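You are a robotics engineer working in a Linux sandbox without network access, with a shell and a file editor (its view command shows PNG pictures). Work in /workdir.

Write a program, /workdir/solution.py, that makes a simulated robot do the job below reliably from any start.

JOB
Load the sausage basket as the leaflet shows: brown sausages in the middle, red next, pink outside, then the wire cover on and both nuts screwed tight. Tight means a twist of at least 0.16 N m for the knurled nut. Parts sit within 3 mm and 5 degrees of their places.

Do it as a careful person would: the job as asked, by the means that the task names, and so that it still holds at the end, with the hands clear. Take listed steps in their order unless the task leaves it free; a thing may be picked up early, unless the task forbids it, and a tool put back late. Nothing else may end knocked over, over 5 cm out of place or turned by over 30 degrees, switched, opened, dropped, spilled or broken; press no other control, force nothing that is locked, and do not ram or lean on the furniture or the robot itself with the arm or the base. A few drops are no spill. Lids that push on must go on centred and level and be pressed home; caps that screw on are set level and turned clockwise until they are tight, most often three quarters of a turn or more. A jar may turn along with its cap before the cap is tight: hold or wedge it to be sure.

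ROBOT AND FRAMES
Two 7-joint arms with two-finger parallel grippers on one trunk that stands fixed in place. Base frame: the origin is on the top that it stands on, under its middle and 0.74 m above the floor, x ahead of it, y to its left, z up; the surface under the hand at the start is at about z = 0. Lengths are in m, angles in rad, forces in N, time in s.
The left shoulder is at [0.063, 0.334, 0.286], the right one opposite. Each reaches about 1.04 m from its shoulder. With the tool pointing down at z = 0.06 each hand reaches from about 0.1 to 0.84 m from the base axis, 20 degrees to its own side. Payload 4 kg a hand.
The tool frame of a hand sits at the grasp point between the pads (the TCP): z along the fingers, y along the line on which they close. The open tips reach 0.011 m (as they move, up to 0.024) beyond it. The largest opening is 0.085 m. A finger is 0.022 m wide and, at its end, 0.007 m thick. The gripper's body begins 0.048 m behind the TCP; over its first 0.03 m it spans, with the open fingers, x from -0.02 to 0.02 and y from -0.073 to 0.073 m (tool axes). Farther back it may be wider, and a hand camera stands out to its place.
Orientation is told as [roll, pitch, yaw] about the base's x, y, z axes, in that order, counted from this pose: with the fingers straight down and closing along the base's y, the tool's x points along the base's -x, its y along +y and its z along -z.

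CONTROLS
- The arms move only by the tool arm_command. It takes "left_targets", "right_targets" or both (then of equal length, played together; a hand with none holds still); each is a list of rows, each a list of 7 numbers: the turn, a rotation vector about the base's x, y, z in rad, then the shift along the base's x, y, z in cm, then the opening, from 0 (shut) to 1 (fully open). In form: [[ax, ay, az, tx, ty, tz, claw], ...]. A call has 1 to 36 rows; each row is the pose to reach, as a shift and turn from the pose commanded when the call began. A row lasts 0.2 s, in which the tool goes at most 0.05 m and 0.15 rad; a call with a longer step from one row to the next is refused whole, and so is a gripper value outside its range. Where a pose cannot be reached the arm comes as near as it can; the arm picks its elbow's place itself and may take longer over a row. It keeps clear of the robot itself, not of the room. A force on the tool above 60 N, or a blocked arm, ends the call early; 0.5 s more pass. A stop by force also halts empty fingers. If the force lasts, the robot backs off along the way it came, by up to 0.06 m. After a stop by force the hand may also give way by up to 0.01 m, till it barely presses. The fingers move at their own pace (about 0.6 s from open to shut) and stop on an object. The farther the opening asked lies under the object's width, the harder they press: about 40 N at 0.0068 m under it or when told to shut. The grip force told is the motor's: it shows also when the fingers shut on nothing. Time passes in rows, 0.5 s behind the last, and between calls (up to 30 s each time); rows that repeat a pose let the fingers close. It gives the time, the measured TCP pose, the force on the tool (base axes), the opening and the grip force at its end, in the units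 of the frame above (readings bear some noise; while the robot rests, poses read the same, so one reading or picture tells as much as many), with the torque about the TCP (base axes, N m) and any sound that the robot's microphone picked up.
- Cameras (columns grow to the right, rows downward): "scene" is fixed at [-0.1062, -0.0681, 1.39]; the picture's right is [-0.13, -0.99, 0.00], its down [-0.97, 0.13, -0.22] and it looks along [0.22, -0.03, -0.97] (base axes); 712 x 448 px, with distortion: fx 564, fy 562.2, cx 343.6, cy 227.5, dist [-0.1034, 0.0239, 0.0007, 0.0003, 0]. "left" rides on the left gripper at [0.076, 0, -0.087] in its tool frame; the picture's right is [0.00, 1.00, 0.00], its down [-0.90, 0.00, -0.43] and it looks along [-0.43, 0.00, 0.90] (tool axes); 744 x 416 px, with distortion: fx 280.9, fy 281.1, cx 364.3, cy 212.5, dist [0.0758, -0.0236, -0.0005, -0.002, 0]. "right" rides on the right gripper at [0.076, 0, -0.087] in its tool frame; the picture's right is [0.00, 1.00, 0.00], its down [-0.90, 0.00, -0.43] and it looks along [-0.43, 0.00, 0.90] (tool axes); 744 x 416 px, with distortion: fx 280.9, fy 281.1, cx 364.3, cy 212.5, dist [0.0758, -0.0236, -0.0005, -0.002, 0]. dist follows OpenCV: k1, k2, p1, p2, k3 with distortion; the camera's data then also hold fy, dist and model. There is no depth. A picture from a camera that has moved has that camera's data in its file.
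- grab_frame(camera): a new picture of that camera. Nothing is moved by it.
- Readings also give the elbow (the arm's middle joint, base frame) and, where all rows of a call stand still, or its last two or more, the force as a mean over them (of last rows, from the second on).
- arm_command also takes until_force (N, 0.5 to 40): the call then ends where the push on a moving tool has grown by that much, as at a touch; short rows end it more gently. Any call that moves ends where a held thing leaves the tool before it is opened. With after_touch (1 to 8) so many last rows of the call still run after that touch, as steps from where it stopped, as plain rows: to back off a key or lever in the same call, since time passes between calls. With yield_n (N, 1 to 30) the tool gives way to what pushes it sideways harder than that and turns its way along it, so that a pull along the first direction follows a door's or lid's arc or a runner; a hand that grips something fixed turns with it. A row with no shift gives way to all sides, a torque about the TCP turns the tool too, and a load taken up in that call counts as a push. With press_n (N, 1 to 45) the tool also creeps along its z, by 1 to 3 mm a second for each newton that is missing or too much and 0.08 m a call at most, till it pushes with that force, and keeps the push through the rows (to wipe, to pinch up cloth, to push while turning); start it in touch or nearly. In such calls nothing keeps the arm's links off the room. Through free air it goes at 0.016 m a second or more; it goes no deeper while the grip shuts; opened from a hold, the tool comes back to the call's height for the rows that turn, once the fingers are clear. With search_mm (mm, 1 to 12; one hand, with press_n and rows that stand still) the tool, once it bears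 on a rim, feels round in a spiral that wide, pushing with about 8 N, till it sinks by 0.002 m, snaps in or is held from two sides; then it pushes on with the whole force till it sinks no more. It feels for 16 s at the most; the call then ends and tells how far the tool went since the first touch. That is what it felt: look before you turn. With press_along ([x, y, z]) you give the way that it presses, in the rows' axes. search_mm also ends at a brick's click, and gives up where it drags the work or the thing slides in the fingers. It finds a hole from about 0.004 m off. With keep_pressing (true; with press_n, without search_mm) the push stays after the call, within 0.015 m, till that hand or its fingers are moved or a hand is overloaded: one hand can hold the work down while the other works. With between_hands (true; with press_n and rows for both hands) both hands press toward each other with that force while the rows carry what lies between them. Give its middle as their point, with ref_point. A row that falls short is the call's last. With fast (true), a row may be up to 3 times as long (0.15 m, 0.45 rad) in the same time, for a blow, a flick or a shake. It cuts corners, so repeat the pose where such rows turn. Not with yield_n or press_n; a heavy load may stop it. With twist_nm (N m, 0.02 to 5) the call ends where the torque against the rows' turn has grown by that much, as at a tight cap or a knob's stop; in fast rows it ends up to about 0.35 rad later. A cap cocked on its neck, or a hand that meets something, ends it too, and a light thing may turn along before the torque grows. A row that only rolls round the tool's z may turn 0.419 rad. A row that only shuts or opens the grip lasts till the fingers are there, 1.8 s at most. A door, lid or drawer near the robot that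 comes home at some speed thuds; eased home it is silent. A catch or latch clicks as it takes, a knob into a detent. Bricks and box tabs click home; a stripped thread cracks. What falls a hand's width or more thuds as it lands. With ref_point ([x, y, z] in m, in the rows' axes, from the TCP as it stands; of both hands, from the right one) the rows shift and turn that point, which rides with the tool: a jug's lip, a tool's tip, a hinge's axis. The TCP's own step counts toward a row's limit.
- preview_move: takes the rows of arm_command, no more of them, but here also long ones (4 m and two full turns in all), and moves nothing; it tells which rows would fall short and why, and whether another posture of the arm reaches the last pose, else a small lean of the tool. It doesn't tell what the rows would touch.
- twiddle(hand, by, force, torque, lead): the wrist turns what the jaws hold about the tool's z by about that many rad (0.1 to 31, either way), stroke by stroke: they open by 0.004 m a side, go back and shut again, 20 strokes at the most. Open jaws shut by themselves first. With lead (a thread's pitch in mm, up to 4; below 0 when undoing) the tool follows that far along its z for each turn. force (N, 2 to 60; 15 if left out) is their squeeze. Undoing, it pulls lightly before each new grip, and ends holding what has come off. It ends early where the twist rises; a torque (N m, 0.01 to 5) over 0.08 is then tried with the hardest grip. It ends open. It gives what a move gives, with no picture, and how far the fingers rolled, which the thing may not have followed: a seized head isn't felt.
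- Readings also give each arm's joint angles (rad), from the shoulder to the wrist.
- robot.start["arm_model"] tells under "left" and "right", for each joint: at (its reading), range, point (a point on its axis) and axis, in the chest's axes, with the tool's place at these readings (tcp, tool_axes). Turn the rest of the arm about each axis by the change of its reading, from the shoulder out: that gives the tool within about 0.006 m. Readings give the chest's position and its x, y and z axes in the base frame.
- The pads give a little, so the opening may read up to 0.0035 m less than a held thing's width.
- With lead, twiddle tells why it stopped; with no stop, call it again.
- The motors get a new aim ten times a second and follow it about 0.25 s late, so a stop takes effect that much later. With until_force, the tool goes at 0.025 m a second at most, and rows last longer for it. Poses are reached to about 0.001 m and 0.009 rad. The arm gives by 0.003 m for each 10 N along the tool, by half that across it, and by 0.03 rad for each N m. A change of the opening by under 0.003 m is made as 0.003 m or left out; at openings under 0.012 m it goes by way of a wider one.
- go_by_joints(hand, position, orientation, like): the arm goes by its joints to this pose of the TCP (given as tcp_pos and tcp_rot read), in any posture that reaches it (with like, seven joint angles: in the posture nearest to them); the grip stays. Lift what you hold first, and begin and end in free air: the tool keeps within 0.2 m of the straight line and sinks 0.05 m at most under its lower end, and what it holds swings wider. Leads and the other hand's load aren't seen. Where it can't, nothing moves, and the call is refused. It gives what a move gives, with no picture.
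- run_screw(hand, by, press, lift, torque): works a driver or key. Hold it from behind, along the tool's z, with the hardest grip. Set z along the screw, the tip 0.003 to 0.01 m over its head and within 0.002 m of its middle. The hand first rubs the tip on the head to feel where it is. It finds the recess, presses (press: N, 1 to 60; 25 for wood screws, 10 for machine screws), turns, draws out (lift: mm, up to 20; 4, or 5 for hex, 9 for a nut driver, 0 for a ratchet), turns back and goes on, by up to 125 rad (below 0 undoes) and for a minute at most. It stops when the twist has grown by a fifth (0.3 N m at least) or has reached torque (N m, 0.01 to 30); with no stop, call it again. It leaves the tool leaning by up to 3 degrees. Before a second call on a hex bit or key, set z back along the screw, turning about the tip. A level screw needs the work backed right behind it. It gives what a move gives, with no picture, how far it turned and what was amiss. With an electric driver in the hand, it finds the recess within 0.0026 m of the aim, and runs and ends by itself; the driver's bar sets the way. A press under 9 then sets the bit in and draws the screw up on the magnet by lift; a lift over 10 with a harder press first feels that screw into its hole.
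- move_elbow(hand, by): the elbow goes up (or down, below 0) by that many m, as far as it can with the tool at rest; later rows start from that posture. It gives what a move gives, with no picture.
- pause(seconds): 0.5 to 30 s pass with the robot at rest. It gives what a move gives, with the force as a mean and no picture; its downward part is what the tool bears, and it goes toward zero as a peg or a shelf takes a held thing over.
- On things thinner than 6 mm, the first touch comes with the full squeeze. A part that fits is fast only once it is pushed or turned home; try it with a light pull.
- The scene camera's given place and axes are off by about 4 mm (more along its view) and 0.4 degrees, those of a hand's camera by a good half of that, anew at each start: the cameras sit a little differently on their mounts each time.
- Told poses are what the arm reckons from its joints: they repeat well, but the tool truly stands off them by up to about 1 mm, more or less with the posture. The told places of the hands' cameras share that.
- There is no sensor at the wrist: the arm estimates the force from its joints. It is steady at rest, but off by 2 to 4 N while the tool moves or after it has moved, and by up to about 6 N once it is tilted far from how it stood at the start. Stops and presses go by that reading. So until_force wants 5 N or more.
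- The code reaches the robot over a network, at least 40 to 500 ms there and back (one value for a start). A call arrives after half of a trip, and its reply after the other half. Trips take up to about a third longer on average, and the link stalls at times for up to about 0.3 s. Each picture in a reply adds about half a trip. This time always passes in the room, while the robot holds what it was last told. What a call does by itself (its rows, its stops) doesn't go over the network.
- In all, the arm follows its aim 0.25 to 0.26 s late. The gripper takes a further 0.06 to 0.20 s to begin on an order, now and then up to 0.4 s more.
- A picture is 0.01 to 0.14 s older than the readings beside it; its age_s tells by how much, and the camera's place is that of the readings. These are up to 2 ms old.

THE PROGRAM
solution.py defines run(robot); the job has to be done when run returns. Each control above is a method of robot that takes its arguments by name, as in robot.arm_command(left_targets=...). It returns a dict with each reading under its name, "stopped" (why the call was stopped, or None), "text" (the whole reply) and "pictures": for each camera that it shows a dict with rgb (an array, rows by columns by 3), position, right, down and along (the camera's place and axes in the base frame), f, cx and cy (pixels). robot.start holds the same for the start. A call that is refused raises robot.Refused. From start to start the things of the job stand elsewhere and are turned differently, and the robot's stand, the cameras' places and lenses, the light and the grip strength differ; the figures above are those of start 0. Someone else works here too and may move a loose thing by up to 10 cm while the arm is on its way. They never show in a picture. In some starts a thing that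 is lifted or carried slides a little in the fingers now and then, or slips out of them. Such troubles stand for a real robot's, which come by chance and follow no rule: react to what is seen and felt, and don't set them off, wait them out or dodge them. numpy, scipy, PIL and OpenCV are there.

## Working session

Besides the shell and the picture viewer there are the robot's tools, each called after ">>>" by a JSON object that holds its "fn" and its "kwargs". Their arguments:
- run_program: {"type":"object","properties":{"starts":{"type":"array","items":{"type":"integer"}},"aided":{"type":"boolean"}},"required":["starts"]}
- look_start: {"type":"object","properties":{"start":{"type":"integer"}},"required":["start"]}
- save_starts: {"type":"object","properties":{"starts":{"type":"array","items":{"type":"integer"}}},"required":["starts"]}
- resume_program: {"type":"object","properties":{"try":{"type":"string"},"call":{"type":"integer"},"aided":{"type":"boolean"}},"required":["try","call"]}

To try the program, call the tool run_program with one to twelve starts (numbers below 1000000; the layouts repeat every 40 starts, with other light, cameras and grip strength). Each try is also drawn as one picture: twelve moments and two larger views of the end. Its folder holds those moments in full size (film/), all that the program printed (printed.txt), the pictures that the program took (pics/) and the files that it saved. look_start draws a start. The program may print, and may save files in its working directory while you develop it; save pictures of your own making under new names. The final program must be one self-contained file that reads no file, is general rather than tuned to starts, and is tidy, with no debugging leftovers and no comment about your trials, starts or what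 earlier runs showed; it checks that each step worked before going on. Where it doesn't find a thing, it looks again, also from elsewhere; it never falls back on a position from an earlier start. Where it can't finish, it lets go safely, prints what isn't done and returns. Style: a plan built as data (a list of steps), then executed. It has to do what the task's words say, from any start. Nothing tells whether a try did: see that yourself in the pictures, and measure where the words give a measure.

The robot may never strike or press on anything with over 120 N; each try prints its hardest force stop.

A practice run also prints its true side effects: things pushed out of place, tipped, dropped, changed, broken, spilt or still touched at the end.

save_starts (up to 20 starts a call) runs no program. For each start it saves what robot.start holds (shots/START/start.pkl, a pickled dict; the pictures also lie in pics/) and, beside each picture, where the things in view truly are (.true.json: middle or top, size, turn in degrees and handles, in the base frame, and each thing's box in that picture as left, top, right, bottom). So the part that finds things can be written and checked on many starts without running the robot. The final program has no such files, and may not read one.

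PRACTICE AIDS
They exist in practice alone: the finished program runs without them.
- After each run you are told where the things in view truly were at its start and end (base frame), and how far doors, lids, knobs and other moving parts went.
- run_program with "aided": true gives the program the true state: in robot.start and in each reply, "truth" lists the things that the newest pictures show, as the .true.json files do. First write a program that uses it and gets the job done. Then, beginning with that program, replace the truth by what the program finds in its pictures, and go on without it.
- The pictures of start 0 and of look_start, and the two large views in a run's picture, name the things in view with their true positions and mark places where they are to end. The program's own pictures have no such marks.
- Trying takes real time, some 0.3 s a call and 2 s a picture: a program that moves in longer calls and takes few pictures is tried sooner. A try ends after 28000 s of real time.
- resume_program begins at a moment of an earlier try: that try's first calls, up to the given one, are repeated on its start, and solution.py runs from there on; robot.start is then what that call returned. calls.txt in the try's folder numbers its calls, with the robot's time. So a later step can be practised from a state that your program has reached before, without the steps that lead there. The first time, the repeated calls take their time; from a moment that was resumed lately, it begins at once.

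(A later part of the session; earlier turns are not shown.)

```bash
cd /workdir && ls src tools tmp && cat build.sh && cat src/a_head.py src/b_arm.py
```

```text
src:
a_head.py
b_arm.py
c_things.py
d_view.py
dev_log.py
dev_table.py
dev_truth.py
e_table.py
exp3.py
exp4.py
exp5.py
exp6.py
f_body.py
g_job.py
kin0.py
old

tmp:
a.png
b.png
blind.py
col.py
dbg.py
ev.py
f.png
fing.py
g.png
geom.py
held.py
mockA.txt
mockB.txt
mont0.png
mont10.png
mont20.png
mont30.png
plan.png
r1.txt
r2.txt
res.pkl
res.py
sc.py
show.py

tools:
col.py
data.py
fence.py
geo.py
grid.py
lib.py
mock.py
mont.py
plan.py
reach.py
tab.py
truthworld.py
#!/bin/bash
cd /workdir/src; for f in "$@"; do cat $f.py; done > ../solution.py
"""Load the sausage basket: brown, red and pink sausages, then the wire cover, then both nuts.

Lengths are in m and angles in rad. A pose is a 4 x 4 matrix in the base frame.
"""
import itertools
from dataclasses import dataclass, field

import cv2
import numpy as np
from scipy import ndimage
from scipy.spatial.transform import Rotation

HANDS = ("left", "right")
X, Y, Z = np.eye(3)
DOWN = np.diag([-1.0, 1.0, -1.0])
FULL_OPENING = 0.085

# The parts, in their own frames: x along their length, z up.
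SAUSAGE_RADIUS, SAUSAGE_HALF = 0.0115, 0.0414
NUT_RADIUS, NUT_HEIGHT, NUT_LEAD = 0.0125, 0.016, 0.001
STUD_X, STUD_TOP, STUD_SHOULDER = 0.127, 0.052, 0.0395
BOARD, SLOT_Z, HANDLE_Z, TIGHT_NUT_Z = 0.008, 0.026, 0.035, 0.0515
SAUSAGES = ("brown", "red", "pink")


class Trouble(Exception):
    """A step did not work this time."""


# ---------------------------------------------------------------- geometry

def turn(axis, angle):
    """Rotation matrices about the coordinate axis 0, 1 or 2."""
    i, j = (axis + 1) % 3, (axis + 2) % 3
    m = np.zeros(np.shape(angle) + (3, 3))
    m[..., axis, axis] = 1
    m[..., i, i] = m[..., j, j] = np.cos(angle)
    m[..., j, i] = np.sin(angle)
    m[..., i, j] = -m[..., j, i]
    return m


def pose(position=(0, 0, 0), axes=np.eye(3)):
    m = np.eye(4)
    m[:3, :3], m[:3, 3] = axes, position
    return m


def flat(x, y, z, yaw):
    return pose((x, y, z), turn(2, yaw))


def shifted(frame, by):
    return pose(frame[:3, 3] + by, frame[:3, :3])


def carry(frame, points):
    return np.asarray(points, float) @ frame[:3, :3].T + frame[:3, 3]


def inverse(frame):
    return pose(-frame[:3, 3] @ frame[:3, :3], frame[:3, :3].T)


def heading(frame):
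    return np.arctan2(frame[1, 0], frame[0, 0])


def wrap(angle, period=2 * np.pi):
    return (angle + period / 2) % period - period / 2


def norm(vectors):
    return np.linalg.norm(vectors, axis=-1)


def unit(vectors):
    return vectors / (norm(vectors)[..., None] + 1e-12)


def box(frame, low, high, radius=0.0):
    """A solid: the box between two corners in a frame, swollen by a radius."""
    low, high = np.array(low, float), np.array(high, float)
    return carry(frame, (low + high) / 2), frame[:3, :3], (high - low) / 2, radius


def rod(start, end, radius):
    along = np.subtract(end, start)
    axes = np.linalg.svd(along[None])[2].T
    return np.add(start, end) / 2, axes, X * norm(along) / 2, radius


def distance(points, solids):
    """From each point to the nearest of the solids; below zero inside one."""
    nearest = np.ones(points.shape[:-1])
    for centre, axes, half, radius in solids:
        over = np.abs((points - centre) @ axes) - half
        nearest = np.minimum(nearest, norm(np.maximum(over, 0)) + np.minimum(over.max(-1), 0) - radius)
    return nearest


# ---------------------------------------------------------------- the robot's shape

def finger_reach(opening):
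    """How far the finger tips stand out beyond the TCP."""
    return np.sqrt(0.057 ** 2 - (opening / 2 - 0.0063) ** 2) - 0.033


def hand_balls(opening):
    """The hand as balls (x, y, z, radius) in the tool frame."""
    tip, half = finger_reach(opening), opening / 2
    balls = [(0, 0, -0.072, 0.03), (0, 0, -0.11, 0.042), (0, 0, -0.16, 0.048), (0, 0, -0.21, 0.05),
             (0.08, 0, -0.095, 0.03), (0.05, 0.025, -0.165, 0.028), (0.05, -0.025, -0.165, 0.028)]
    for side in (1, -1):
        balls += [(0, side * (0.034 + 0.4 * half), -0.066, 0.024), (0, side * (half + 0.014), tip - 0.057, 0.018),
                  (0, side * (half + 0.008), tip - 0.036, 0.012)]
        balls += [(x, side * (half + 0.0035), tip - z, 0.004) for x in (-0.007, 0.007) for z in (0.004, 0.016)]
    return np.array(balls)


class Arm:
    """Kinematics of one arm; all methods take many postures at once."""
    UPPER, FORE, HAND = 0.4208, 0.3143, 0.3095
    LOW = np.array([-3.054, -2.199, -3.054, 0.035, -3.054, -2.042, -3.054])
    HIGH = np.array([3.054, 2.199, 3.054, 2.531, 3.054, 2.042, 3.054])
    RADII = np.array([0.05, 0.055, 0.07, 0.05, 0.045, 0.045, 0.062, 0.048])

    def __init__(self, hand):
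        side = 1 if hand == "left" else -1
        self.shoulder = np.array([0.06, 0.33 * side, 0.2859])
        self.offsets = 0.0117 * side, -0.0128 * side
        self.signs = np.array([-side, 1, side, 1, side, 1, side])
        self.column = rod(self.shoulder * (1, 1, 0), self.shoulder, 0.05)

    def forward(self, joints):
        """Shoulder, elbow, wrist, TCP and the tool's axes."""
        t = np.moveaxis(joints * self.signs, -1, 0)
        first = turn(2, t[0]) @ turn(1, t[1])
        upper = first @ turn(2, t[2])
        fore = upper @ turn(1, t[3])
        tool = fore @ turn(2, t[4]) @ turn(1, t[5]) @ turn(2, t[6] + np.pi)
        shoulder = self.shoulder + self.offsets[0] * first[..., 1]
        elbow = shoulder + self.UPPER * upper[..., 2] + self.offsets[1] * upper[..., 1]
        wrist = elbow + self.FORE * fore[..., 2]
        return shoulder, elbow, wrist, wrist + self.HAND * tool[..., 2], tool

    def tool(self, joints):
        return pose(*self.forward(joints)[3:])

    def stretch(self, tool):
        """From the shoulder to the wrist."""
        return carry(tool, -self.HAND * Z) - self.shoulder

    def solve(self, tool):
        """The postures that reach a pose, finely spaced along the first joint."""
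        reach, side = self.stretch(tool), self.offsets[1]
        t0 = np.arctan2(reach[1], reach[0]) + np.linspace(-1.6, 1.6, 129)
        u = reach @ turn(2, t0) - self.offsets[0] * Y
        bend = (norm(u) ** 2 - side ** 2 - self.UPPER ** 2 - self.FORE ** 2) / (2 * self.UPPER * self.FORE)
        t3 = np.arccos(np.clip(bend, -1, 1))
        out, up = self.FORE * np.sin(t3), self.UPPER + self.FORE * bend
        swivel = u[:, 1] / np.hypot(out, side)
        real = (abs(bend) < 1) & (abs(swivel) < 1)
        t2 = np.arcsin(np.clip(swivel, -1, 1)) - np.arctan2(side, out)
        t1 = np.arctan2(u[:, 0], u[:, 2]) - np.arctan2(out * np.cos(t2) - side * np.sin(t2), up)
        m = np.swapaxes(turn(2, t0) @ turn(1, t1) @ turn(2, t2) @ turn(1, t3), 1, 2) @ tool[:3, :3]
        t4, t5 = np.arctan2(m[:, 1, 2], m[:, 0, 2]), np.arccos(np.clip(m[:, 2, 2], -1, 1))
        t6 = np.arctan2(m[:, 2, 1], -m[:, 2, 0]) - np.pi
        joints = wrap(np.stack([t0, t1, t2, t3, t4, t5, t6], 1)[real]) * self.signs
        return joints[self.slack(joints) > 0.1]

    def slack(self, joints):
        return np.minimum(joints - self.LOW, self.HIGH - joints).min(-1)

    def balls(self, joints):
        """The middles of balls of RADII along the links, then the TCP and the tool's axes."""
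        shoulder, elbow, wrist, tcp, axes = self.forward(joints)
        points = [shoulder + (elbow - shoulder) * f for f in (0.5, 0.75, 1)]
        points += [elbow + (wrist - elbow) * f for f in (0.25, 0.5, 0.75, 1)] + [wrist + 0.055 * axes[..., 2]]
        return np.stack(points, -2), tcp, axes

    def solids(self, joints):
        shoulder, elbow, wrist, tcp, axes = self.forward(joints)
        tool = pose(tcp, axes)
        return [rod(shoulder, elbow, 0.065), rod(elbow, wrist, 0.06), rod(wrist, carry(tool, -0.1 * Z), 0.05),
                box(tool, (0, -0.045, -0.17), (0.07, 0.045, -0.07), 0.03),
                box(tool, (0, -0.045, -0.07), (0, 0.045, 0.005), 0.022)]


ARMS = {hand: Arm(hand) for hand in HANDS}
TRUNK = [arm.column for arm in ARMS.values()] + [
    rod((0, 0, 0), (0, 0, 0.07), 0.052), rod((0.01, 0, 0.09), (-0.05, 0, 0.12), 0.04),
    rod((0, 0, 0.09), (-0.2, 0, 0.75), 0.035), rod((-0.15, 0.03, 0.83), (-0.15, -0.03, 0.83), 0.11)]


def rest_postures(edge):
    """The arms fold back out of the way; with the fence close by, the right one stays in front and goes high."""
    right = [-0.3, -0.8, -0.25, 1.45, 0, 1.85, 0] if edge < -0.405 else [0.6, 0.25, 0.25, 0.8, 0, 1.75, 0]
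    return {"left": np.array([-0.5, -0.35, 0, 1.45, 0, 1.7, 0]), "right": np.array(right)}


class Space:
    """The room that one arm has, given the tall things, the other arm and what the hand holds."""
    TRAVEL_HEIGHT = 0.085

    def __init__(self, hand, tall, other_joints, opening, load=()):
        self.arm, other = ARMS[hand], other_hand(hand)
        self.solids = tall + TRUNK + [(*solid[:3], solid[3] + 0.015) for solid in ARMS[other].solids(other_joints)]
        self.opening, self.balls = opening, np.vstack([hand_balls(opening), *load])

    def hand_gap(self, tool, small=()):
        points = carry(tool, self.balls[:, :3])
        return (np.minimum(distance(points, self.solids + list(small)), points[:, 2]) - self.balls[:, 3]).min()

    def link_gap(self, joints):
        points, tcp, axes = self.arm.balls(joints)
        gap = np.minimum(distance(points, self.solids), points[..., 2] - self.TRAVEL_HEIGHT) - Arm.RADII
        camera = tcp + axes @ (0.06, 0, -0.12)
        return np.minimum(gap.min(-1), norm(points[..., :3, :] - camera[..., None, :]).min(-1) - 0.13)

    def travel_gap(self, joints):
        """Clearance on the way, where the hand stays above the things on the table."""
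        tcp, axes = self.arm.forward(joints)[3:]
        points = tcp[..., None, :] + self.balls[:, :3] @ np.swapaxes(axes, -1, -2)
        gap = np.minimum(distance(points, self.solids), points[..., 2] - self.TRAVEL_HEIGHT) - self.balls[:, 3]
        return np.minimum(gap.min(-1), self.link_gap(joints))

    def posture(self, tools, leap=0.7):
        """The easiest posture for the first pose from which the others follow: (strain, joints) or None."""
        if not all(0.25 < norm(self.arm.stretch(tool)) < 0.72 for tool in tools):
            return None
        for count, tool in enumerate(tools):
            joints = self.arm.solve(tool)
            gap = self.link_gap(joints)
            joints, gap = joints[gap > 0.012], gap[gap > 0.012]
            if not len(joints):
                return None
            strain = (20 * np.maximum(0.07 - gap, 0) + 2 * np.maximum(0.4 - self.arm.slack(joints), 0)
                      + 2 * np.maximum(0.7 - joints[:, 3], 0) + 2 * np.maximum(0.5 - abs(joints[:, 5]), 0)
                      + 0.3 * joints[:, 2] ** 2)
            if count == 0:
                first, last, worst = joints, joints, strain
                continue
            steps = abs(last[:, None] - joints).max(-1)
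            nearest = norm(last[:, None] - joints).argmin(1)
            worst = np.maximum(worst, strain[nearest]) + 99 * (steps[np.arange(len(last)), nearest] > leap)
            last = joints[nearest]
        return (worst.min(), first[worst.argmin()]) if worst.min() < 99 else None

    def route(self, start, goal, random):
        """Postures from start to goal with clear straight joint moves between them."""
        ends = self.travel_gap(np.array([start, goal]))

        def clear(a, b):
            way = np.linspace(a, b, int(abs(b - a).max() / 0.03) + 2)
            least = np.minimum(ends[0] - 0.002 + 0.03 * norm(way - start), ends[1] - 0.002 + 0.03 * norm(way - goal))
            return bool((self.travel_gap(way) > np.minimum(least, 0.02)).all())

        if clear(start, goal):
            return [goal]
        for spread in (0.15, 0.3, 0.5, 0.8):
            vias = start + (goal - start) * random.random((400, 1)) + random.normal(0, spread, (400, 7))
            vias = vias[(self.arm.slack(vias) > 0.1) & (self.travel_gap(vias) > 0.035)]
            outs = [via for via in vias[np.argsort(norm(vias - start))][:40] if clear(start, via)]
            ins = [via for via in vias[np.argsort(norm(vias - goal))][:40] if clear(via, goal)]
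            pairs = sorted(itertools.product(outs, ins),
                           key=lambda p: norm(p[0] - start) + norm(p[1] - p[0]) + norm(goal - p[1]))
            for out, into in pairs[:60]:
                if clear(out, into):
                    return [into, goal] if clear(start, into) else [out, goal] if clear(out, goal) else [out, into, goal]
        raise Trouble("no clear way for the arm")


def other_hand(hand):
    return HANDS[1 - HANDS.index(hand)]
```

```bash
cd /workdir && cat src/c_things.py src/f_body.py
```

```text
# ---------------------------------------------------------------- things, and ways to take them

BASKET_BARS = [bar for side in (1, -1) for bar in (
    ((-0.137, side * 0.060 - 0.003, 0.004), (0.137, side * 0.060 + 0.003, 0.022)),
    ((side * 0.127 - 0.010, -0.057, 0.004), (side * 0.127 + 0.010, 0.057, 0.0125)),
    ((-0.117, side * 0.033 - 0.005, 0.004), (0.117, side * 0.033 + 0.005, 0.0135)))]
WIRE_RADIUS = 0.00125
COVER_WIRES = ([((-0.127, y, 0.002), (0.127, y, 0.002)) for y in (0.0501, 0.0331, 0.0161, -0.0161, -0.0331, -0.0501)]
               + [((x, -0.05, 0.006), (x, 0.05, 0.006)) for x in (0.04, -0.04)]
               + [((x, y, 0.0026), (x, 5 * y, 0.0026)) for x in (0.127, -0.127) for y in (0.01, -0.01)])


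@dataclass(eq=False)
class Thing:
    """Sausages and nuts have their frame in the middle, basket and cover at the underside."""
    kind: str
    frame: np.ndarray
    turned: float = None    # how far a nut is screwed on, once its thread has caught
    tight: bool = False
    doubt: float = 0.01     # how far off the frame may be
    seen: bool = False      # whether the newest picture showed it
    lost: bool = False

    @property
    def place(self):
        return self.frame[:3, 3]

    def solids(self):
        frame = self.frame
        if self.kind in SAUSAGES:
            return [box(frame, -SAUSAGE_HALF * X, SAUSAGE_HALF * X, SAUSAGE_RADIUS)]
        if self.kind == "nut":
            return [box(frame, (-0.005, -0.005, -0.001), (0.005, 0.005, 0.001), 0.007)]
        if self.kind == "cover":
            return [box(frame, (-0.13, -0.052, 0), (0.13, 0.052, 0.003)),
                    box(frame, (-0.05, -0.009, 0.006), (0.05, 0.009, 0.043))]
        return ([box(frame, *bar) for bar in BASKET_BARS]
                + [box(frame, (-0.117, y - 0.005, 0), (0.117, y + 0.005, 0.027)) for y in (0.033, -0.033)]
                + [box(frame, (x, 0, 0), (x, 0, STUD_SHOULDER - 0.007), 0.007) for x in (STUD_X, -STUD_X)])

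    def blinds(self):
        """The solids that hide what lies behind them."""
        if self.kind != "cover":
            return self.solids()
        return self.solids()[1:] + [box(self.frame, *np.sort(wire, 0), WIRE_RADIUS) for wire in COVER_WIRES]


@dataclass(eq=False)
class Goal:
    """Where a thing is to go: a frame on another thing or, without one, on the table."""
    seat: np.ndarray
    base: Thing = None

    @property
    def frame(self):
        return self.base.frame @ self.seat if self.base else self.seat


@dataclass
class Grip:
    """How the fingers take one kind of thing."""
    width: float        # the opening that reads when it is held
    squeeze: float      # the opening to ask for
    ready: float        # the opening on the way down
    release: float      # the opening that lets it go
    middle: float       # the height in the thing's frame that the fingers aim at
    depth: float        # how far below that the tips go
    floor: float        # how far below that a corner of the tips may go
    yaws: tuple
    rolls: tuple
    shifts: tuple
    outline: list       # the thing as balls, in its frame

    def tool(self, pitch, shift=0.0):
        """The tool's pose in the thing's frame."""
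        axes = turn(1, pitch) @ DOWN
        depth = min(self.depth, self.floor - 0.011 * abs(np.sin(pitch)))
        tip = np.array([shift, 0, self.middle]) + axes[:, 2] * depth / np.cos(pitch)
        return pose(tip - finger_reach(self.width) * axes[:, 2], axes)

    def load(self, in_hand):
        """The held thing as balls in the tool frame."""
        balls = np.array(self.outline, float)
        return [np.column_stack([carry(in_hand, balls[:, :3]), balls[:, 3]])]


GRIPS = dict.fromkeys(SAUSAGES, Grip(
    0.0223, 0.0195, 0.036, 0.029, 0.0, 0.0065, 0.009, (0, np.pi), (0, 0.15, -0.15, 0.3, -0.3), (0, 0.012, -0.012),
    [(x, 0, 0, SAUSAGE_RADIUS) for x in np.linspace(-SAUSAGE_HALF, SAUSAGE_HALF, 5)]))
GRIPS["cover"] = Grip(
    0.018, 0.0, 0.04, 0.034, HANDLE_Z, 0.012, 0.016, (0, np.pi), (0,), (0,),
    [(x, y, 0.003, 0.003) for x in np.linspace(-0.134, 0.134, 7) for y in (-0.05, 0.05)])
GRIPS["nut"] = Grip(
    0.0248, 0.0, 0.04, 0.033, 0.0, 0.004, 0.006, tuple(np.arange(12) * np.pi / 6), (0,), (0,),
    [(0, 0, 0, 0.008)])
PITCHES = (0, 0.15, -0.15, 0.3, -0.3, 0.45, -0.45, 0.6, -0.6, 0.8, -0.8)
SKEWS = ((0.0, None), (0.45, 0.055), (0.9, 0.08))   # wide fingers set askew turn a sausage their way as they shut
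NEAR, HOVER = 0.028, 0.075


def approach(tool):
    """The poses from which a hand comes to a tool pose: from afar along its fingers, then straight down."""
    near = shifted(tool, NEAR * Z)
    return [shifted(near, -HOVER * tool[:3, 2]), near, tool]


@dataclass
class Reach:
    """A way to bring a hand to a frame: the frame is turned by `variant`, and the tool stands at `tool` in that."""
    cost: float
    target: object
    variant: np.ndarray
    tool: np.ndarray
    joints: np.ndarray
    opening: float
    sweep: float

    def tool_at(self, frame):
        return frame @ self.variant @ self.tool


def screwed(tool, centre, angle):
    """A tool pose turned clockwise about the upright through a point, going down with the thread."""
    axes = turn(2, -angle)
    return pose(centre - axes @ centre - Z * NUT_LEAD * angle / (2 * np.pi), axes) @ tool


def easiest_reach(space, targets, tool, variants, start, bound=np.inf, sweep=0.0):
    """Of (target, frame, small solids) and (cost, variant), the cheapest Reach under the bound, or None.

    With a sweep, the hand must also be able to turn that far about the target.
    """
    best = None
    for (cost, variant), (target, frame, small) in itertools.product(variants, targets):
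        tools = approach(frame @ variant @ tool)
        tools += [screwed(tools[2], frame[:3, 3], a) for a in np.linspace(0, sweep, int(np.ceil(sweep / 0.5)) + 1)[1:]]
        if cost >= bound or not all(0.25 < norm(space.arm.stretch(t)) < 0.72 for t in tools):
            continue
        gap = min(space.hand_gap(t) for t in tools[:2] + tools[3:])
        fit = min(space.hand_gap(t, small) for t in tools[2:]) if gap > 0.008 else -1
        if fit < -0.007 or space.hand_gap(tools[2]) < -0.0005:
            continue
        cost += 30 * max(0.025 - gap, 0) + 400 * max(0.001 - fit, 0)
        found = space.posture(tools) if cost < bound else None
        if found:
            cost += found[0] + 0.03 * norm(found[1] - start)
            if cost < bound:
                best, bound = Reach(cost, target, variant, tool, found[1], space.opening, sweep), cost
    return best


def variants_of(yaws, rolls=(0,)):
    return [(2 * abs(roll), pose(axes=turn(2, yaw) @ turn(0, roll)) @ pose(0.025 * max(abs(roll) - 0.17, 0) * Z))
            for roll in rolls for yaw in yaws]


def leaflet_solid(frame, half_width=0.21):
    """A leaflet that leans back from the middle of its front foot."""
    return box(frame @ pose(axes=turn(1, np.pi / 6)), (0, -half_width, -0.05), (0.15, half_width, 0.305))


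def tall_things(edge, leaflet):
    """Fence, leaflets and the next job's gear; a leaflet that is not yet seen may stand anywhere at the back."""
    room = np.eye(4)
    return [box(room, (-2, -3, -1), (2, edge - 0.02, 3)), box(room, (0.9, -3, -1), (2, 3, 3)),
            box(room, (0.1, edge + 0.94, -1), (2, 3, 0.25)), leaflet_solid(flat(0.44, edge + 1.18, 0, 0), 0.4),
            leaflet_solid(flat(0.44, edge + 0.4, 0, 0), 0.4) if leaflet is None else leaflet_solid(leaflet)]


# ---------------------------------------------------------------- moving

class Body:
    """The robot's controls, in terms of poses."""

    def __init__(self, robot):
        self.robot, self.reply = robot, robot.start
        self.asked = dict.fromkeys(HANDS, FULL_OPENING)
        self.random = np.random.default_rng(0)

    def joints(self, hand):
        return np.array(self.reply[hand + "_joint angles"])

    def tool(self, hand):
        return pose(self.reply[hand + "_tcp_pos"], Rotation.from_euler("xyz", self.reply[hand + "_tcp_rot"]).as_matrix() @ DOWN)

    def opening(self, hand):
        return self.reply[hand + "_opening"]

    def call(self, control, **arguments):
        """Runs a control and tells why it was stopped, if it was."""
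        try:
            self.reply = getattr(self.robot, control)(**arguments)
        except self.robot.Refused as refusal:
            raise Trouble(f"{control} was refused: {refusal}") from None
        return self.reply["stopped"]

    def travel(self, hand, goal, space):
        """Goes to a posture by short joint moves along a clear route."""
        arm, here = ARMS[hand], self.joints(hand)
        for via in space.route(here, goal, self.random):
            for joints in np.linspace(here, via, int(abs(via - here)[:6].max() / 0.9) + 2)[1:]:
                tool = arm.tool(joints)
                stop = self.call("go_by_joints", hand=hand, position=tool[:3, 3].tolist(), like=joints.tolist(),
                                 orientation=Rotation.from_matrix(tool[:3, :3] @ DOWN).as_euler("xyz").tolist())
                if stop or abs(self.joints(hand) - joints).max() > 0.25:
                    raise Trouble(stop or "the arm came to another posture")
            here = via

    def follow(self, hand, tools, opening=None, **options):
        """Sets the fingers, then goes through the poses, one a row; tells why it was stopped, if it was."""
        here = self.tool(hand)
        if opening not in (None, self.asked[hand]):
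            self.asked[hand], tools = opening, [here, *tools]
        rows = [[*Rotation.from_matrix(tool[:3, :3] @ here[:3, :3].T).as_rotvec().tolist(),
                 *(100 * (tool[:3, 3] - here[:3, 3])).tolist(), float(self.asked[hand] / FULL_OPENING)] for tool in tools]
        return self.call("arm_command", **{hand + "_targets": rows}, **options) if rows else None

    def line(self, hand, tool, step):
        """Poses from here to the tool pose, at most a step apart."""
        here = self.tool(hand)
        spin, shift = Rotation.from_matrix(tool[:3, :3] @ here[:3, :3].T).as_rotvec(), tool[:3, 3] - here[:3, 3]
        count = int(max(norm(shift) / step, norm(spin) / 0.1)) + 1
        return [pose(here[:3, 3] + shift * f, Rotation.from_rotvec(spin * f).as_matrix() @ here[:3, :3])
                for f in np.linspace(0, 1, count + 1)[1:]]

    def move(self, hand, tool, step=0.02, within=0.004):
        """Goes straight through free air, correcting until the pose reads right."""
        for _ in range(3):
            stop = self.follow(hand, self.line(hand, tool, step) + [tool])
            if stop:
                raise Trouble(stop)
            if norm(self.tool(hand)[:3, 3] - tool[:3, 3]) < within:
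                return
        if norm(self.tool(hand)[:3, 3] - tool[:3, 3]) > max(within, 0.0015):
            raise Trouble("the hand did not come to its pose")

    def lower(self, hand, tool, force):
        """Goes slowly down to the pose or to a touch; tells how far above the pose the hand is."""
        for _ in range(2):
            stop = self.follow(hand, self.line(hand, tool, 0.003), until_force=force)
            short = self.tool(hand)[2, 3] - tool[2, 3]
            if not stop or short < 0.003 or self.push(hand) > 4:
                break
        return short

    def push(self, hand):
        """The upward force on the resting tool."""
        self.call("pause", seconds=0.6)
        return self.reply[hand + "_mean force"][2]

    def fingers(self, hand, opening):
        self.follow(hand, [], opening)
```

```bash
cd /workdir && cat src/d_view.py
```

```text
# ---------------------------------------------------------------- pictures

def ramp(values, zero, one):
    return np.clip((values - zero) / (one - zero), 0, 1)


def grid(xs, ys, z):
    return np.stack(np.broadcast_arrays(xs[:, None], ys, z), -1)


def struck(eye, points, solids, margin=0.0, beyond=0.0):
    """Which sight lines to the points, or that much farther, pass through one of the solids."""
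    hit = np.zeros(points.shape[:-1], bool)
    lengths = norm(points - eye)
    for centre, axes, half, radius in solids:
        start, way = (eye - centre) @ axes, (points - eye) @ axes / lengths[..., None] + 1e-9
        near = -start / way - (half + radius + margin) / abs(way)
        far = -start / way + (half + radius + margin) / abs(way)
        hit |= np.maximum(near.max(-1), 0) < np.minimum(far.min(-1), lengths + beyond)
    return hit


class Camera:
    """A lens at a place; its frame has x to the picture's right, y down and z along the view."""

    def __init__(self, picture, frame=None):
        axes = np.column_stack([picture[name] for name in ("right", "down", "along")])
        self.frame = pose(picture["position"], axes) if frame is None else frame
        self.focus, self.centre = np.array([picture["f"], picture["fy"]]), np.array([picture["cx"], picture["cy"]])
        self.lens, self.size = picture["dist"], np.array(picture["rgb"].shape[1::-1])

    @property
    def eye(self):
        return self.frame[:3, 3]

    def project(self, points):
        """Pixels; what lies far outside of the picture gets a pixel outside of it."""
        local = carry(inverse(self.frame), points)
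        plane = local[..., :2] / np.maximum(local[..., 2:], 1e-3)
        x, y, square = plane[..., 0], plane[..., 1], (plane ** 2).sum(-1)
        k1, k2, p1, p2, k3 = self.lens
        bent = plane * (1 + square * (k1 + square * (k2 + square * k3)))[..., None]
        bent += np.stack([2 * p1 * x * y + p2 * (square + 2 * x * x), 2 * p2 * x * y + p1 * (square + 2 * y * y)], -1)
        wide = np.sqrt(square) > 1.1 * norm(self.size / 2 / self.focus)
        return np.where(wide[..., None], -99.0, bent * self.focus + self.centre)

    def sees(self, points, blinds, margin=0.0):
        seen = (abs(self.project(points) - self.size / 2) < self.size / 2 - 5).all(-1)
        seen[seen] = ~struck(self.eye, points[seen], blinds, margin)
        return seen


class View(Camera):
    """A picture, with how much each pixel looks like each material. Colours are judged against the blue table."""

    def __init__(self, picture, frame=None):
        super().__init__(picture, frame)
        self.rgb = cv2.GaussianBlur(picture["rgb"].astype(np.float32), (0, 0), 0.5)
        logs = np.log(self.rgb + 10)
        tones = np.dstack([logs[..., 0] - logs[..., 1], logs[..., 1] - logs[..., 2], logs.mean(-1)])
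        ground = grid(np.arange(-0.06, 0.7, 0.01), np.arange(-0.9, 0.6, 0.01), 0.0)
        samples = self.sample(tones, self.project(ground[self.sees(ground, []) & (unit(self.eye - ground)[..., 2] > 0.4)]))
        samples = samples if len(samples) > 100 else tones[::8, ::8].reshape(-1, 3)
        samples = samples[samples[:, 2] > np.percentile(samples[:, 2], 90) - 1.2]
        warmth = samples[:, :2].sum(1)
        table = np.median(samples[warmth < np.percentile(warmth, 10) + 0.08], 0)
        self.tones = tones - table.astype(np.float32) + np.float32([-0.19, -0.11, 0])
        red, yellow, light = np.moveaxis(self.tones, -1, 0)
        blue = ramp(red + yellow, -0.08, -0.22)
        self.materials = {
            "table": blue,
            "pink": ramp(red, 0.02, 0.08) * ramp(yellow - red, 0.25, 0.1),
            "brown": ramp(red, 0.05, 0.15),
            "red": ramp(red, 0.12, 0.35),
            "brass": 5 * np.maximum(yellow - np.maximum(red, 0) / 3 - 0.05, 0) * np.exp(light),
            "dark": (1 - blue) * ramp(light, 0.1, -0.2) * ramp(red, 0.15, 0.07),
            "pale": (1 - blue) * ramp(light, -0.3, 0.05) * ramp(red, 0.2, 0.1)}

    @staticmethod
    def sample(image, pixels):
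        rows = pixels.astype(np.float32).reshape(-1, pixels.shape[-2], 2)
        values = cv2.remap(image, rows, None, cv2.INTER_LINEAR, borderMode=cv2.BORDER_REPLICATE) if rows.size else image[:0]
        return values.reshape(pixels.shape[:-1] + image.shape[2:])

    def edges(self, material, pixels, depth):
        """Along rows of pixels half a pixel apart: how clearly the material, judged over `depth` of them, ends at each."""
        slope = norm(np.gradient(self.sample(self.rgb, pixels), axis=1)) * 2
        sharp = (slope / (ndimage.maximum_filter1d(slope, 2 * depth + 1, axis=1) + 1e-3)) ** 4
        if material is None:
            return sharp * ramp(slope, 2, 14)
        side = np.r_[np.ones(depth - 1) / (depth - 1), 0]
        step = ndimage.correlate1d(self.sample(self.materials[material], pixels), np.r_[side, 0, -side[::-1]], axis=1)
        return sharp * ramp(slope, 1, 5) * ramp(ndimage.maximum_filter1d(step, 3, axis=1), 0.05, 0.45)


# ---------------------------------------------------------------- outlines
# An outline is an array with three vectors for each of its points: place, direction, and the way out of the thing.

def straight(start, end, out, spacing=0.004):
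    count = int(norm(np.subtract(end, start)) / spacing) + 2
    places = np.linspace(start, end, 2 * count + 1)[1::2]
    return np.stack(np.broadcast_arrays(places, unit(np.subtract(end, start)), unit(np.array(out, float))), 1)


def circle(centre, radius, axis=Z, count=28):
    first = unit(np.cross(axis, X if abs(axis[0]) < 0.7 else Y))
    angles = np.linspace(0, 2 * np.pi, count, endpoint=False)[:, None]
    out = first * np.cos(angles) + np.cross(axis, first) * np.sin(angles)
    return np.stack([centre + abs(radius) * out, np.cross(axis, out), np.sign(radius) * out], 1)


def rod_outline(eye, start, end, radius, spacing=0.004):
    along = unit(np.subtract(end, start))
    toward = eye - start - along * ((eye - start) @ along)
    lean = min(radius / (norm(toward) + 1e-9), 1)
    outs = [lean * unit(toward) + side * np.sqrt(1 - lean ** 2) * np.cross(along, unit(toward)) for side in (1, -1)]
    return np.vstack([straight(start + radius * out, end + radius * out, out, spacing) for out in outs])


def bar_outline(eye, low, high):
    """The edges of a box between a face that shows and one that does not."""
    corners, parts = np.array([low, high]), []
    shows = [eye < corners[0], eye > corners[1]]
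    for along, first, second in itertools.product(range(3), (0, 1), (0, 1)):
        i, j = (along + 1) % 3, (along + 2) % 3
        if shows[first][i] != shows[second][j]:
            ends, out = corners.copy(), np.zeros(3)
            ends[:, i], ends[:, j], out[[i, j]] = corners[first, i], corners[second, j], (first - 0.5, second - 0.5)
            parts.append(straight(*ends, out, 0.005))
    return np.vstack(parts)


def sausage_outline(eye):
    radius = 0.97 * SAUSAGE_RADIUS
    parts = [rod_outline(eye, -SAUSAGE_HALF * X, SAUSAGE_HALF * X, radius)]
    for end in (SAUSAGE_HALF * X, -SAUSAGE_HALF * X):
        lean, toward = radius / norm(eye - end), unit(eye - end)
        rim = circle(end + radius * lean * toward, radius * np.sqrt(1 - lean ** 2), toward)
        parts.append(rim[(rim[:, 0] - end) @ end > 0])
    return np.vstack(parts)


def nut_outline(eye):
    """The top's rim and bore, and the near side of the knurl's lower rim."""
    lower = circle(-0.0022 * Z, 0.0119)
    return np.vstack([circle(0.008 * Z, 0.01185), circle(0.008 * Z, -0.00345, count=14),
                      lower[((eye - lower[:, 0]) * lower[:, 2]).sum(1) > 0]])


def cover_outline(eye):
    wires = [rod_outline(eye, np.array(start), np.array(end), WIRE_RADIUS, 0.008) for start, end in COVER_WIRES]
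    eyelets = [circle(np.array([x, 0, 0.003]), r, count=n) for x in (STUD_X, -STUD_X) for r, n in ((0.0092, 28), (-0.0038, 14))]
    return np.vstack(wires + eyelets)


def basket_outline(eye):
    edges = np.vstack([bar_outline(eye, *bar) for bar in BASKET_BARS])
    beside = edges[:, 0] + 0.001 * edges[:, 2]
    return edges[~struck(eye, beside, Thing("basket", np.eye(4)).solids(), beyond=1.0)]


def leaflet_outline(eye):
    up = turn(1, np.pi / 6) @ Z * 0.3
    return np.vstack([straight(-0.21 * Y, 0.21 * Y, -X - Z, 0.01)]
                     + [straight(y * Y, y * Y + up, y * Y, 0.01) for y in (0.21, -0.21)])


THICKNESS = {"pink": 0.005, "brown": 0.004, "red": 0.004, "brass": 0.0015, "dark": 0.002, "pale": 0.001, None: 0.001}
EDGE_BIAS = 0.5     # pixels by which all edges of a thing may seem moved outward


@dataclass
class Match:
    frame: np.ndarray
    share: float = 0.0      # how much of the outline is in sight
    agreement: float = 0.0  # how well that part lies on edges of the picture
    doubt: float = 1.0      # how far off that may still leave the thing's ends


def moved(frame, by):
    return frame @ pose(by[:3], Rotation.from_rotvec(by[3:6]).as_matrix())


def match(view, outline, material, frame, spread, blinds, reach=0.008):
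    """Moves a frame, within the spread of its three shifts and three turns, till its outline lies on the picture's edges."""
    stiffness, total = np.diag(np.r_[spread, EDGE_BIAS] ** -2), np.zeros(7)
    for width in (reach, reach / 3, 0.0):
        line = outline(carry(inverse(frame), view.eye))
        seen = view.sees(carry(frame, line[:, 0]), blinds, 0.001)
        if seen.sum() < 12:
            return Match(frame)
        places, along, out = np.moveaxis(line[seen], 1, 0)
        pixels = view.project(carry(frame, places))
        flows = np.stack([view.project(carry(frame, places + 1e-5 * axis)) - pixels for axis in np.eye(3)], -1) / 1e-5
        normals = unit(np.einsum("nij,nj->ni", flows, along) @ [[0, 1], [-1, 0]])
        normals *= np.sign(np.einsum("ni,nij,nj->n", normals, flows, out))[:, None]
        gains = np.einsum("ni,nij->nj", normals, flows)
        slopes = np.column_stack([gains, np.cross(places, gains), np.ones(len(gains))])
        first = np.clip(width / 2 * norm(gains), 1.2, 14)
        depth = int(np.clip(2 * THICKNESS[material] * np.median(norm(gains)), 3, 18))
        offsets = np.arange(-int(5 * first.max()) - depth, int(5 * first.max()) + depth + 1) / 2
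        edges = view.edges(material, pixels[:, None] + offsets[:, None] * normals[:, None], depth)
        step = np.zeros(7)
        for narrowing in (1, 1, 0.7, 0.7, 0.5, 0.5):
            blur = np.maximum(first * narrowing, 0.9)
            pull = edges * np.exp(-0.5 * ((offsets - (slopes @ step)[:, None]) / blur[:, None]) ** 2)
            targets = pull @ offsets / (pull.sum(1) + 1e-9)
            weights = 0.4 * pull.sum(1) / (pull.sum(1) + 1) / blur ** 2
            step = np.linalg.solve(slopes.T * weights @ slopes + stiffness, slopes.T * weights @ targets - stiffness @ total)
        frame, total = moved(frame, step), total + np.r_[step[:6], 0]
    found = (edges * np.exp(-0.5 * ((offsets - (slopes @ step)[:, None]) / np.maximum(0.0006 * norm(gains), 1)[:, None]) ** 2)).max(1)
    leads = gains[:, :2] ** 2
    errors = np.sqrt(np.diag(np.linalg.inv(0.4 * slopes.T @ slopes + stiffness)))
    doubt = max(*errors[:2], errors[5] * abs(line[:, 0, 0]).max())
    return Match(frame, seen.mean(), np.sqrt(np.prod(found @ leads / leads.sum(0))), doubt)


def pad_outline(opening):
    """The clear edges of both finger pads, in the tool frame."""
    tip, parts = finger_reach(opening), []
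    for side in (1, -1):
        for start, end, out in (((-11, 0, -6), (-11, 0, -34), -X), ((4, 0, 0), (-4, 0, 0), Z), ((11, 1, -3), (11, 6, -3), Z),
                                ((11, 2, -37.5), (11, 6, -37.5), -Z), ((11, 7, -5), (11, 7, -35), Y),
                                ((11, 1.5, -5), (11, 1.5, -35), -Y)):
            ends = (np.array([start, end]) / 1000 + (0, opening / 2, tip)) * (1, side, 1)
            parts.append(straight(*ends, out * (1, side, 1), 0.002))
    return np.vstack(parts)


def finger_blinds(tool, opening):
    """What a hand's own fingers hide from its camera."""
    tip, half, blinds = finger_reach(opening), opening / 2, []
    for side in (1, -1):
        own = tool @ pose((0, side * half, tip), np.diag([1, side, 1]))
        blinds += [box(own, (-0.01, 0.0012, -0.06), (0.01, 0.007, -0.002)), box(own, (-0.007, 0.007, -0.06), (0.007, 0.016, -0.016)),
                   box(own, (-0.014, 0.002, -0.08), (0.014, 0.02, -0.046))]
        knuckle, joint = carry(own, (0, 0.02, -0.056)), carry(tool, (0, side * 0.05, -0.075))
        blinds += [rod(knuckle + x * tool[:3, 0], joint + x * tool[:3, 0], 0.009) for x in (0.006, -0.006)]
    return blinds


def true_mount(picture, tool, opening):
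    """The camera's frame on its tool, corrected by where the finger pads show; None if they are not made out."""
    view = View(picture)
    told = inverse(view.frame) @ tool
    pads = pad_outline(opening) @ told[:3, :3].T + np.outer((1, 0, 0), told[:3, 3])
    best = max((match(view, lambda eye: pads, None, shifted(view.frame, view.frame[:3, :2] @ step), [0.004] * 6, [], 0.005)
                for step in itertools.product((0, 0.003, -0.003), repeat=2)), key=lambda found: found.agreement)
    return inverse(best.frame @ told) @ view.frame if best.agreement > 0.65 else None
```

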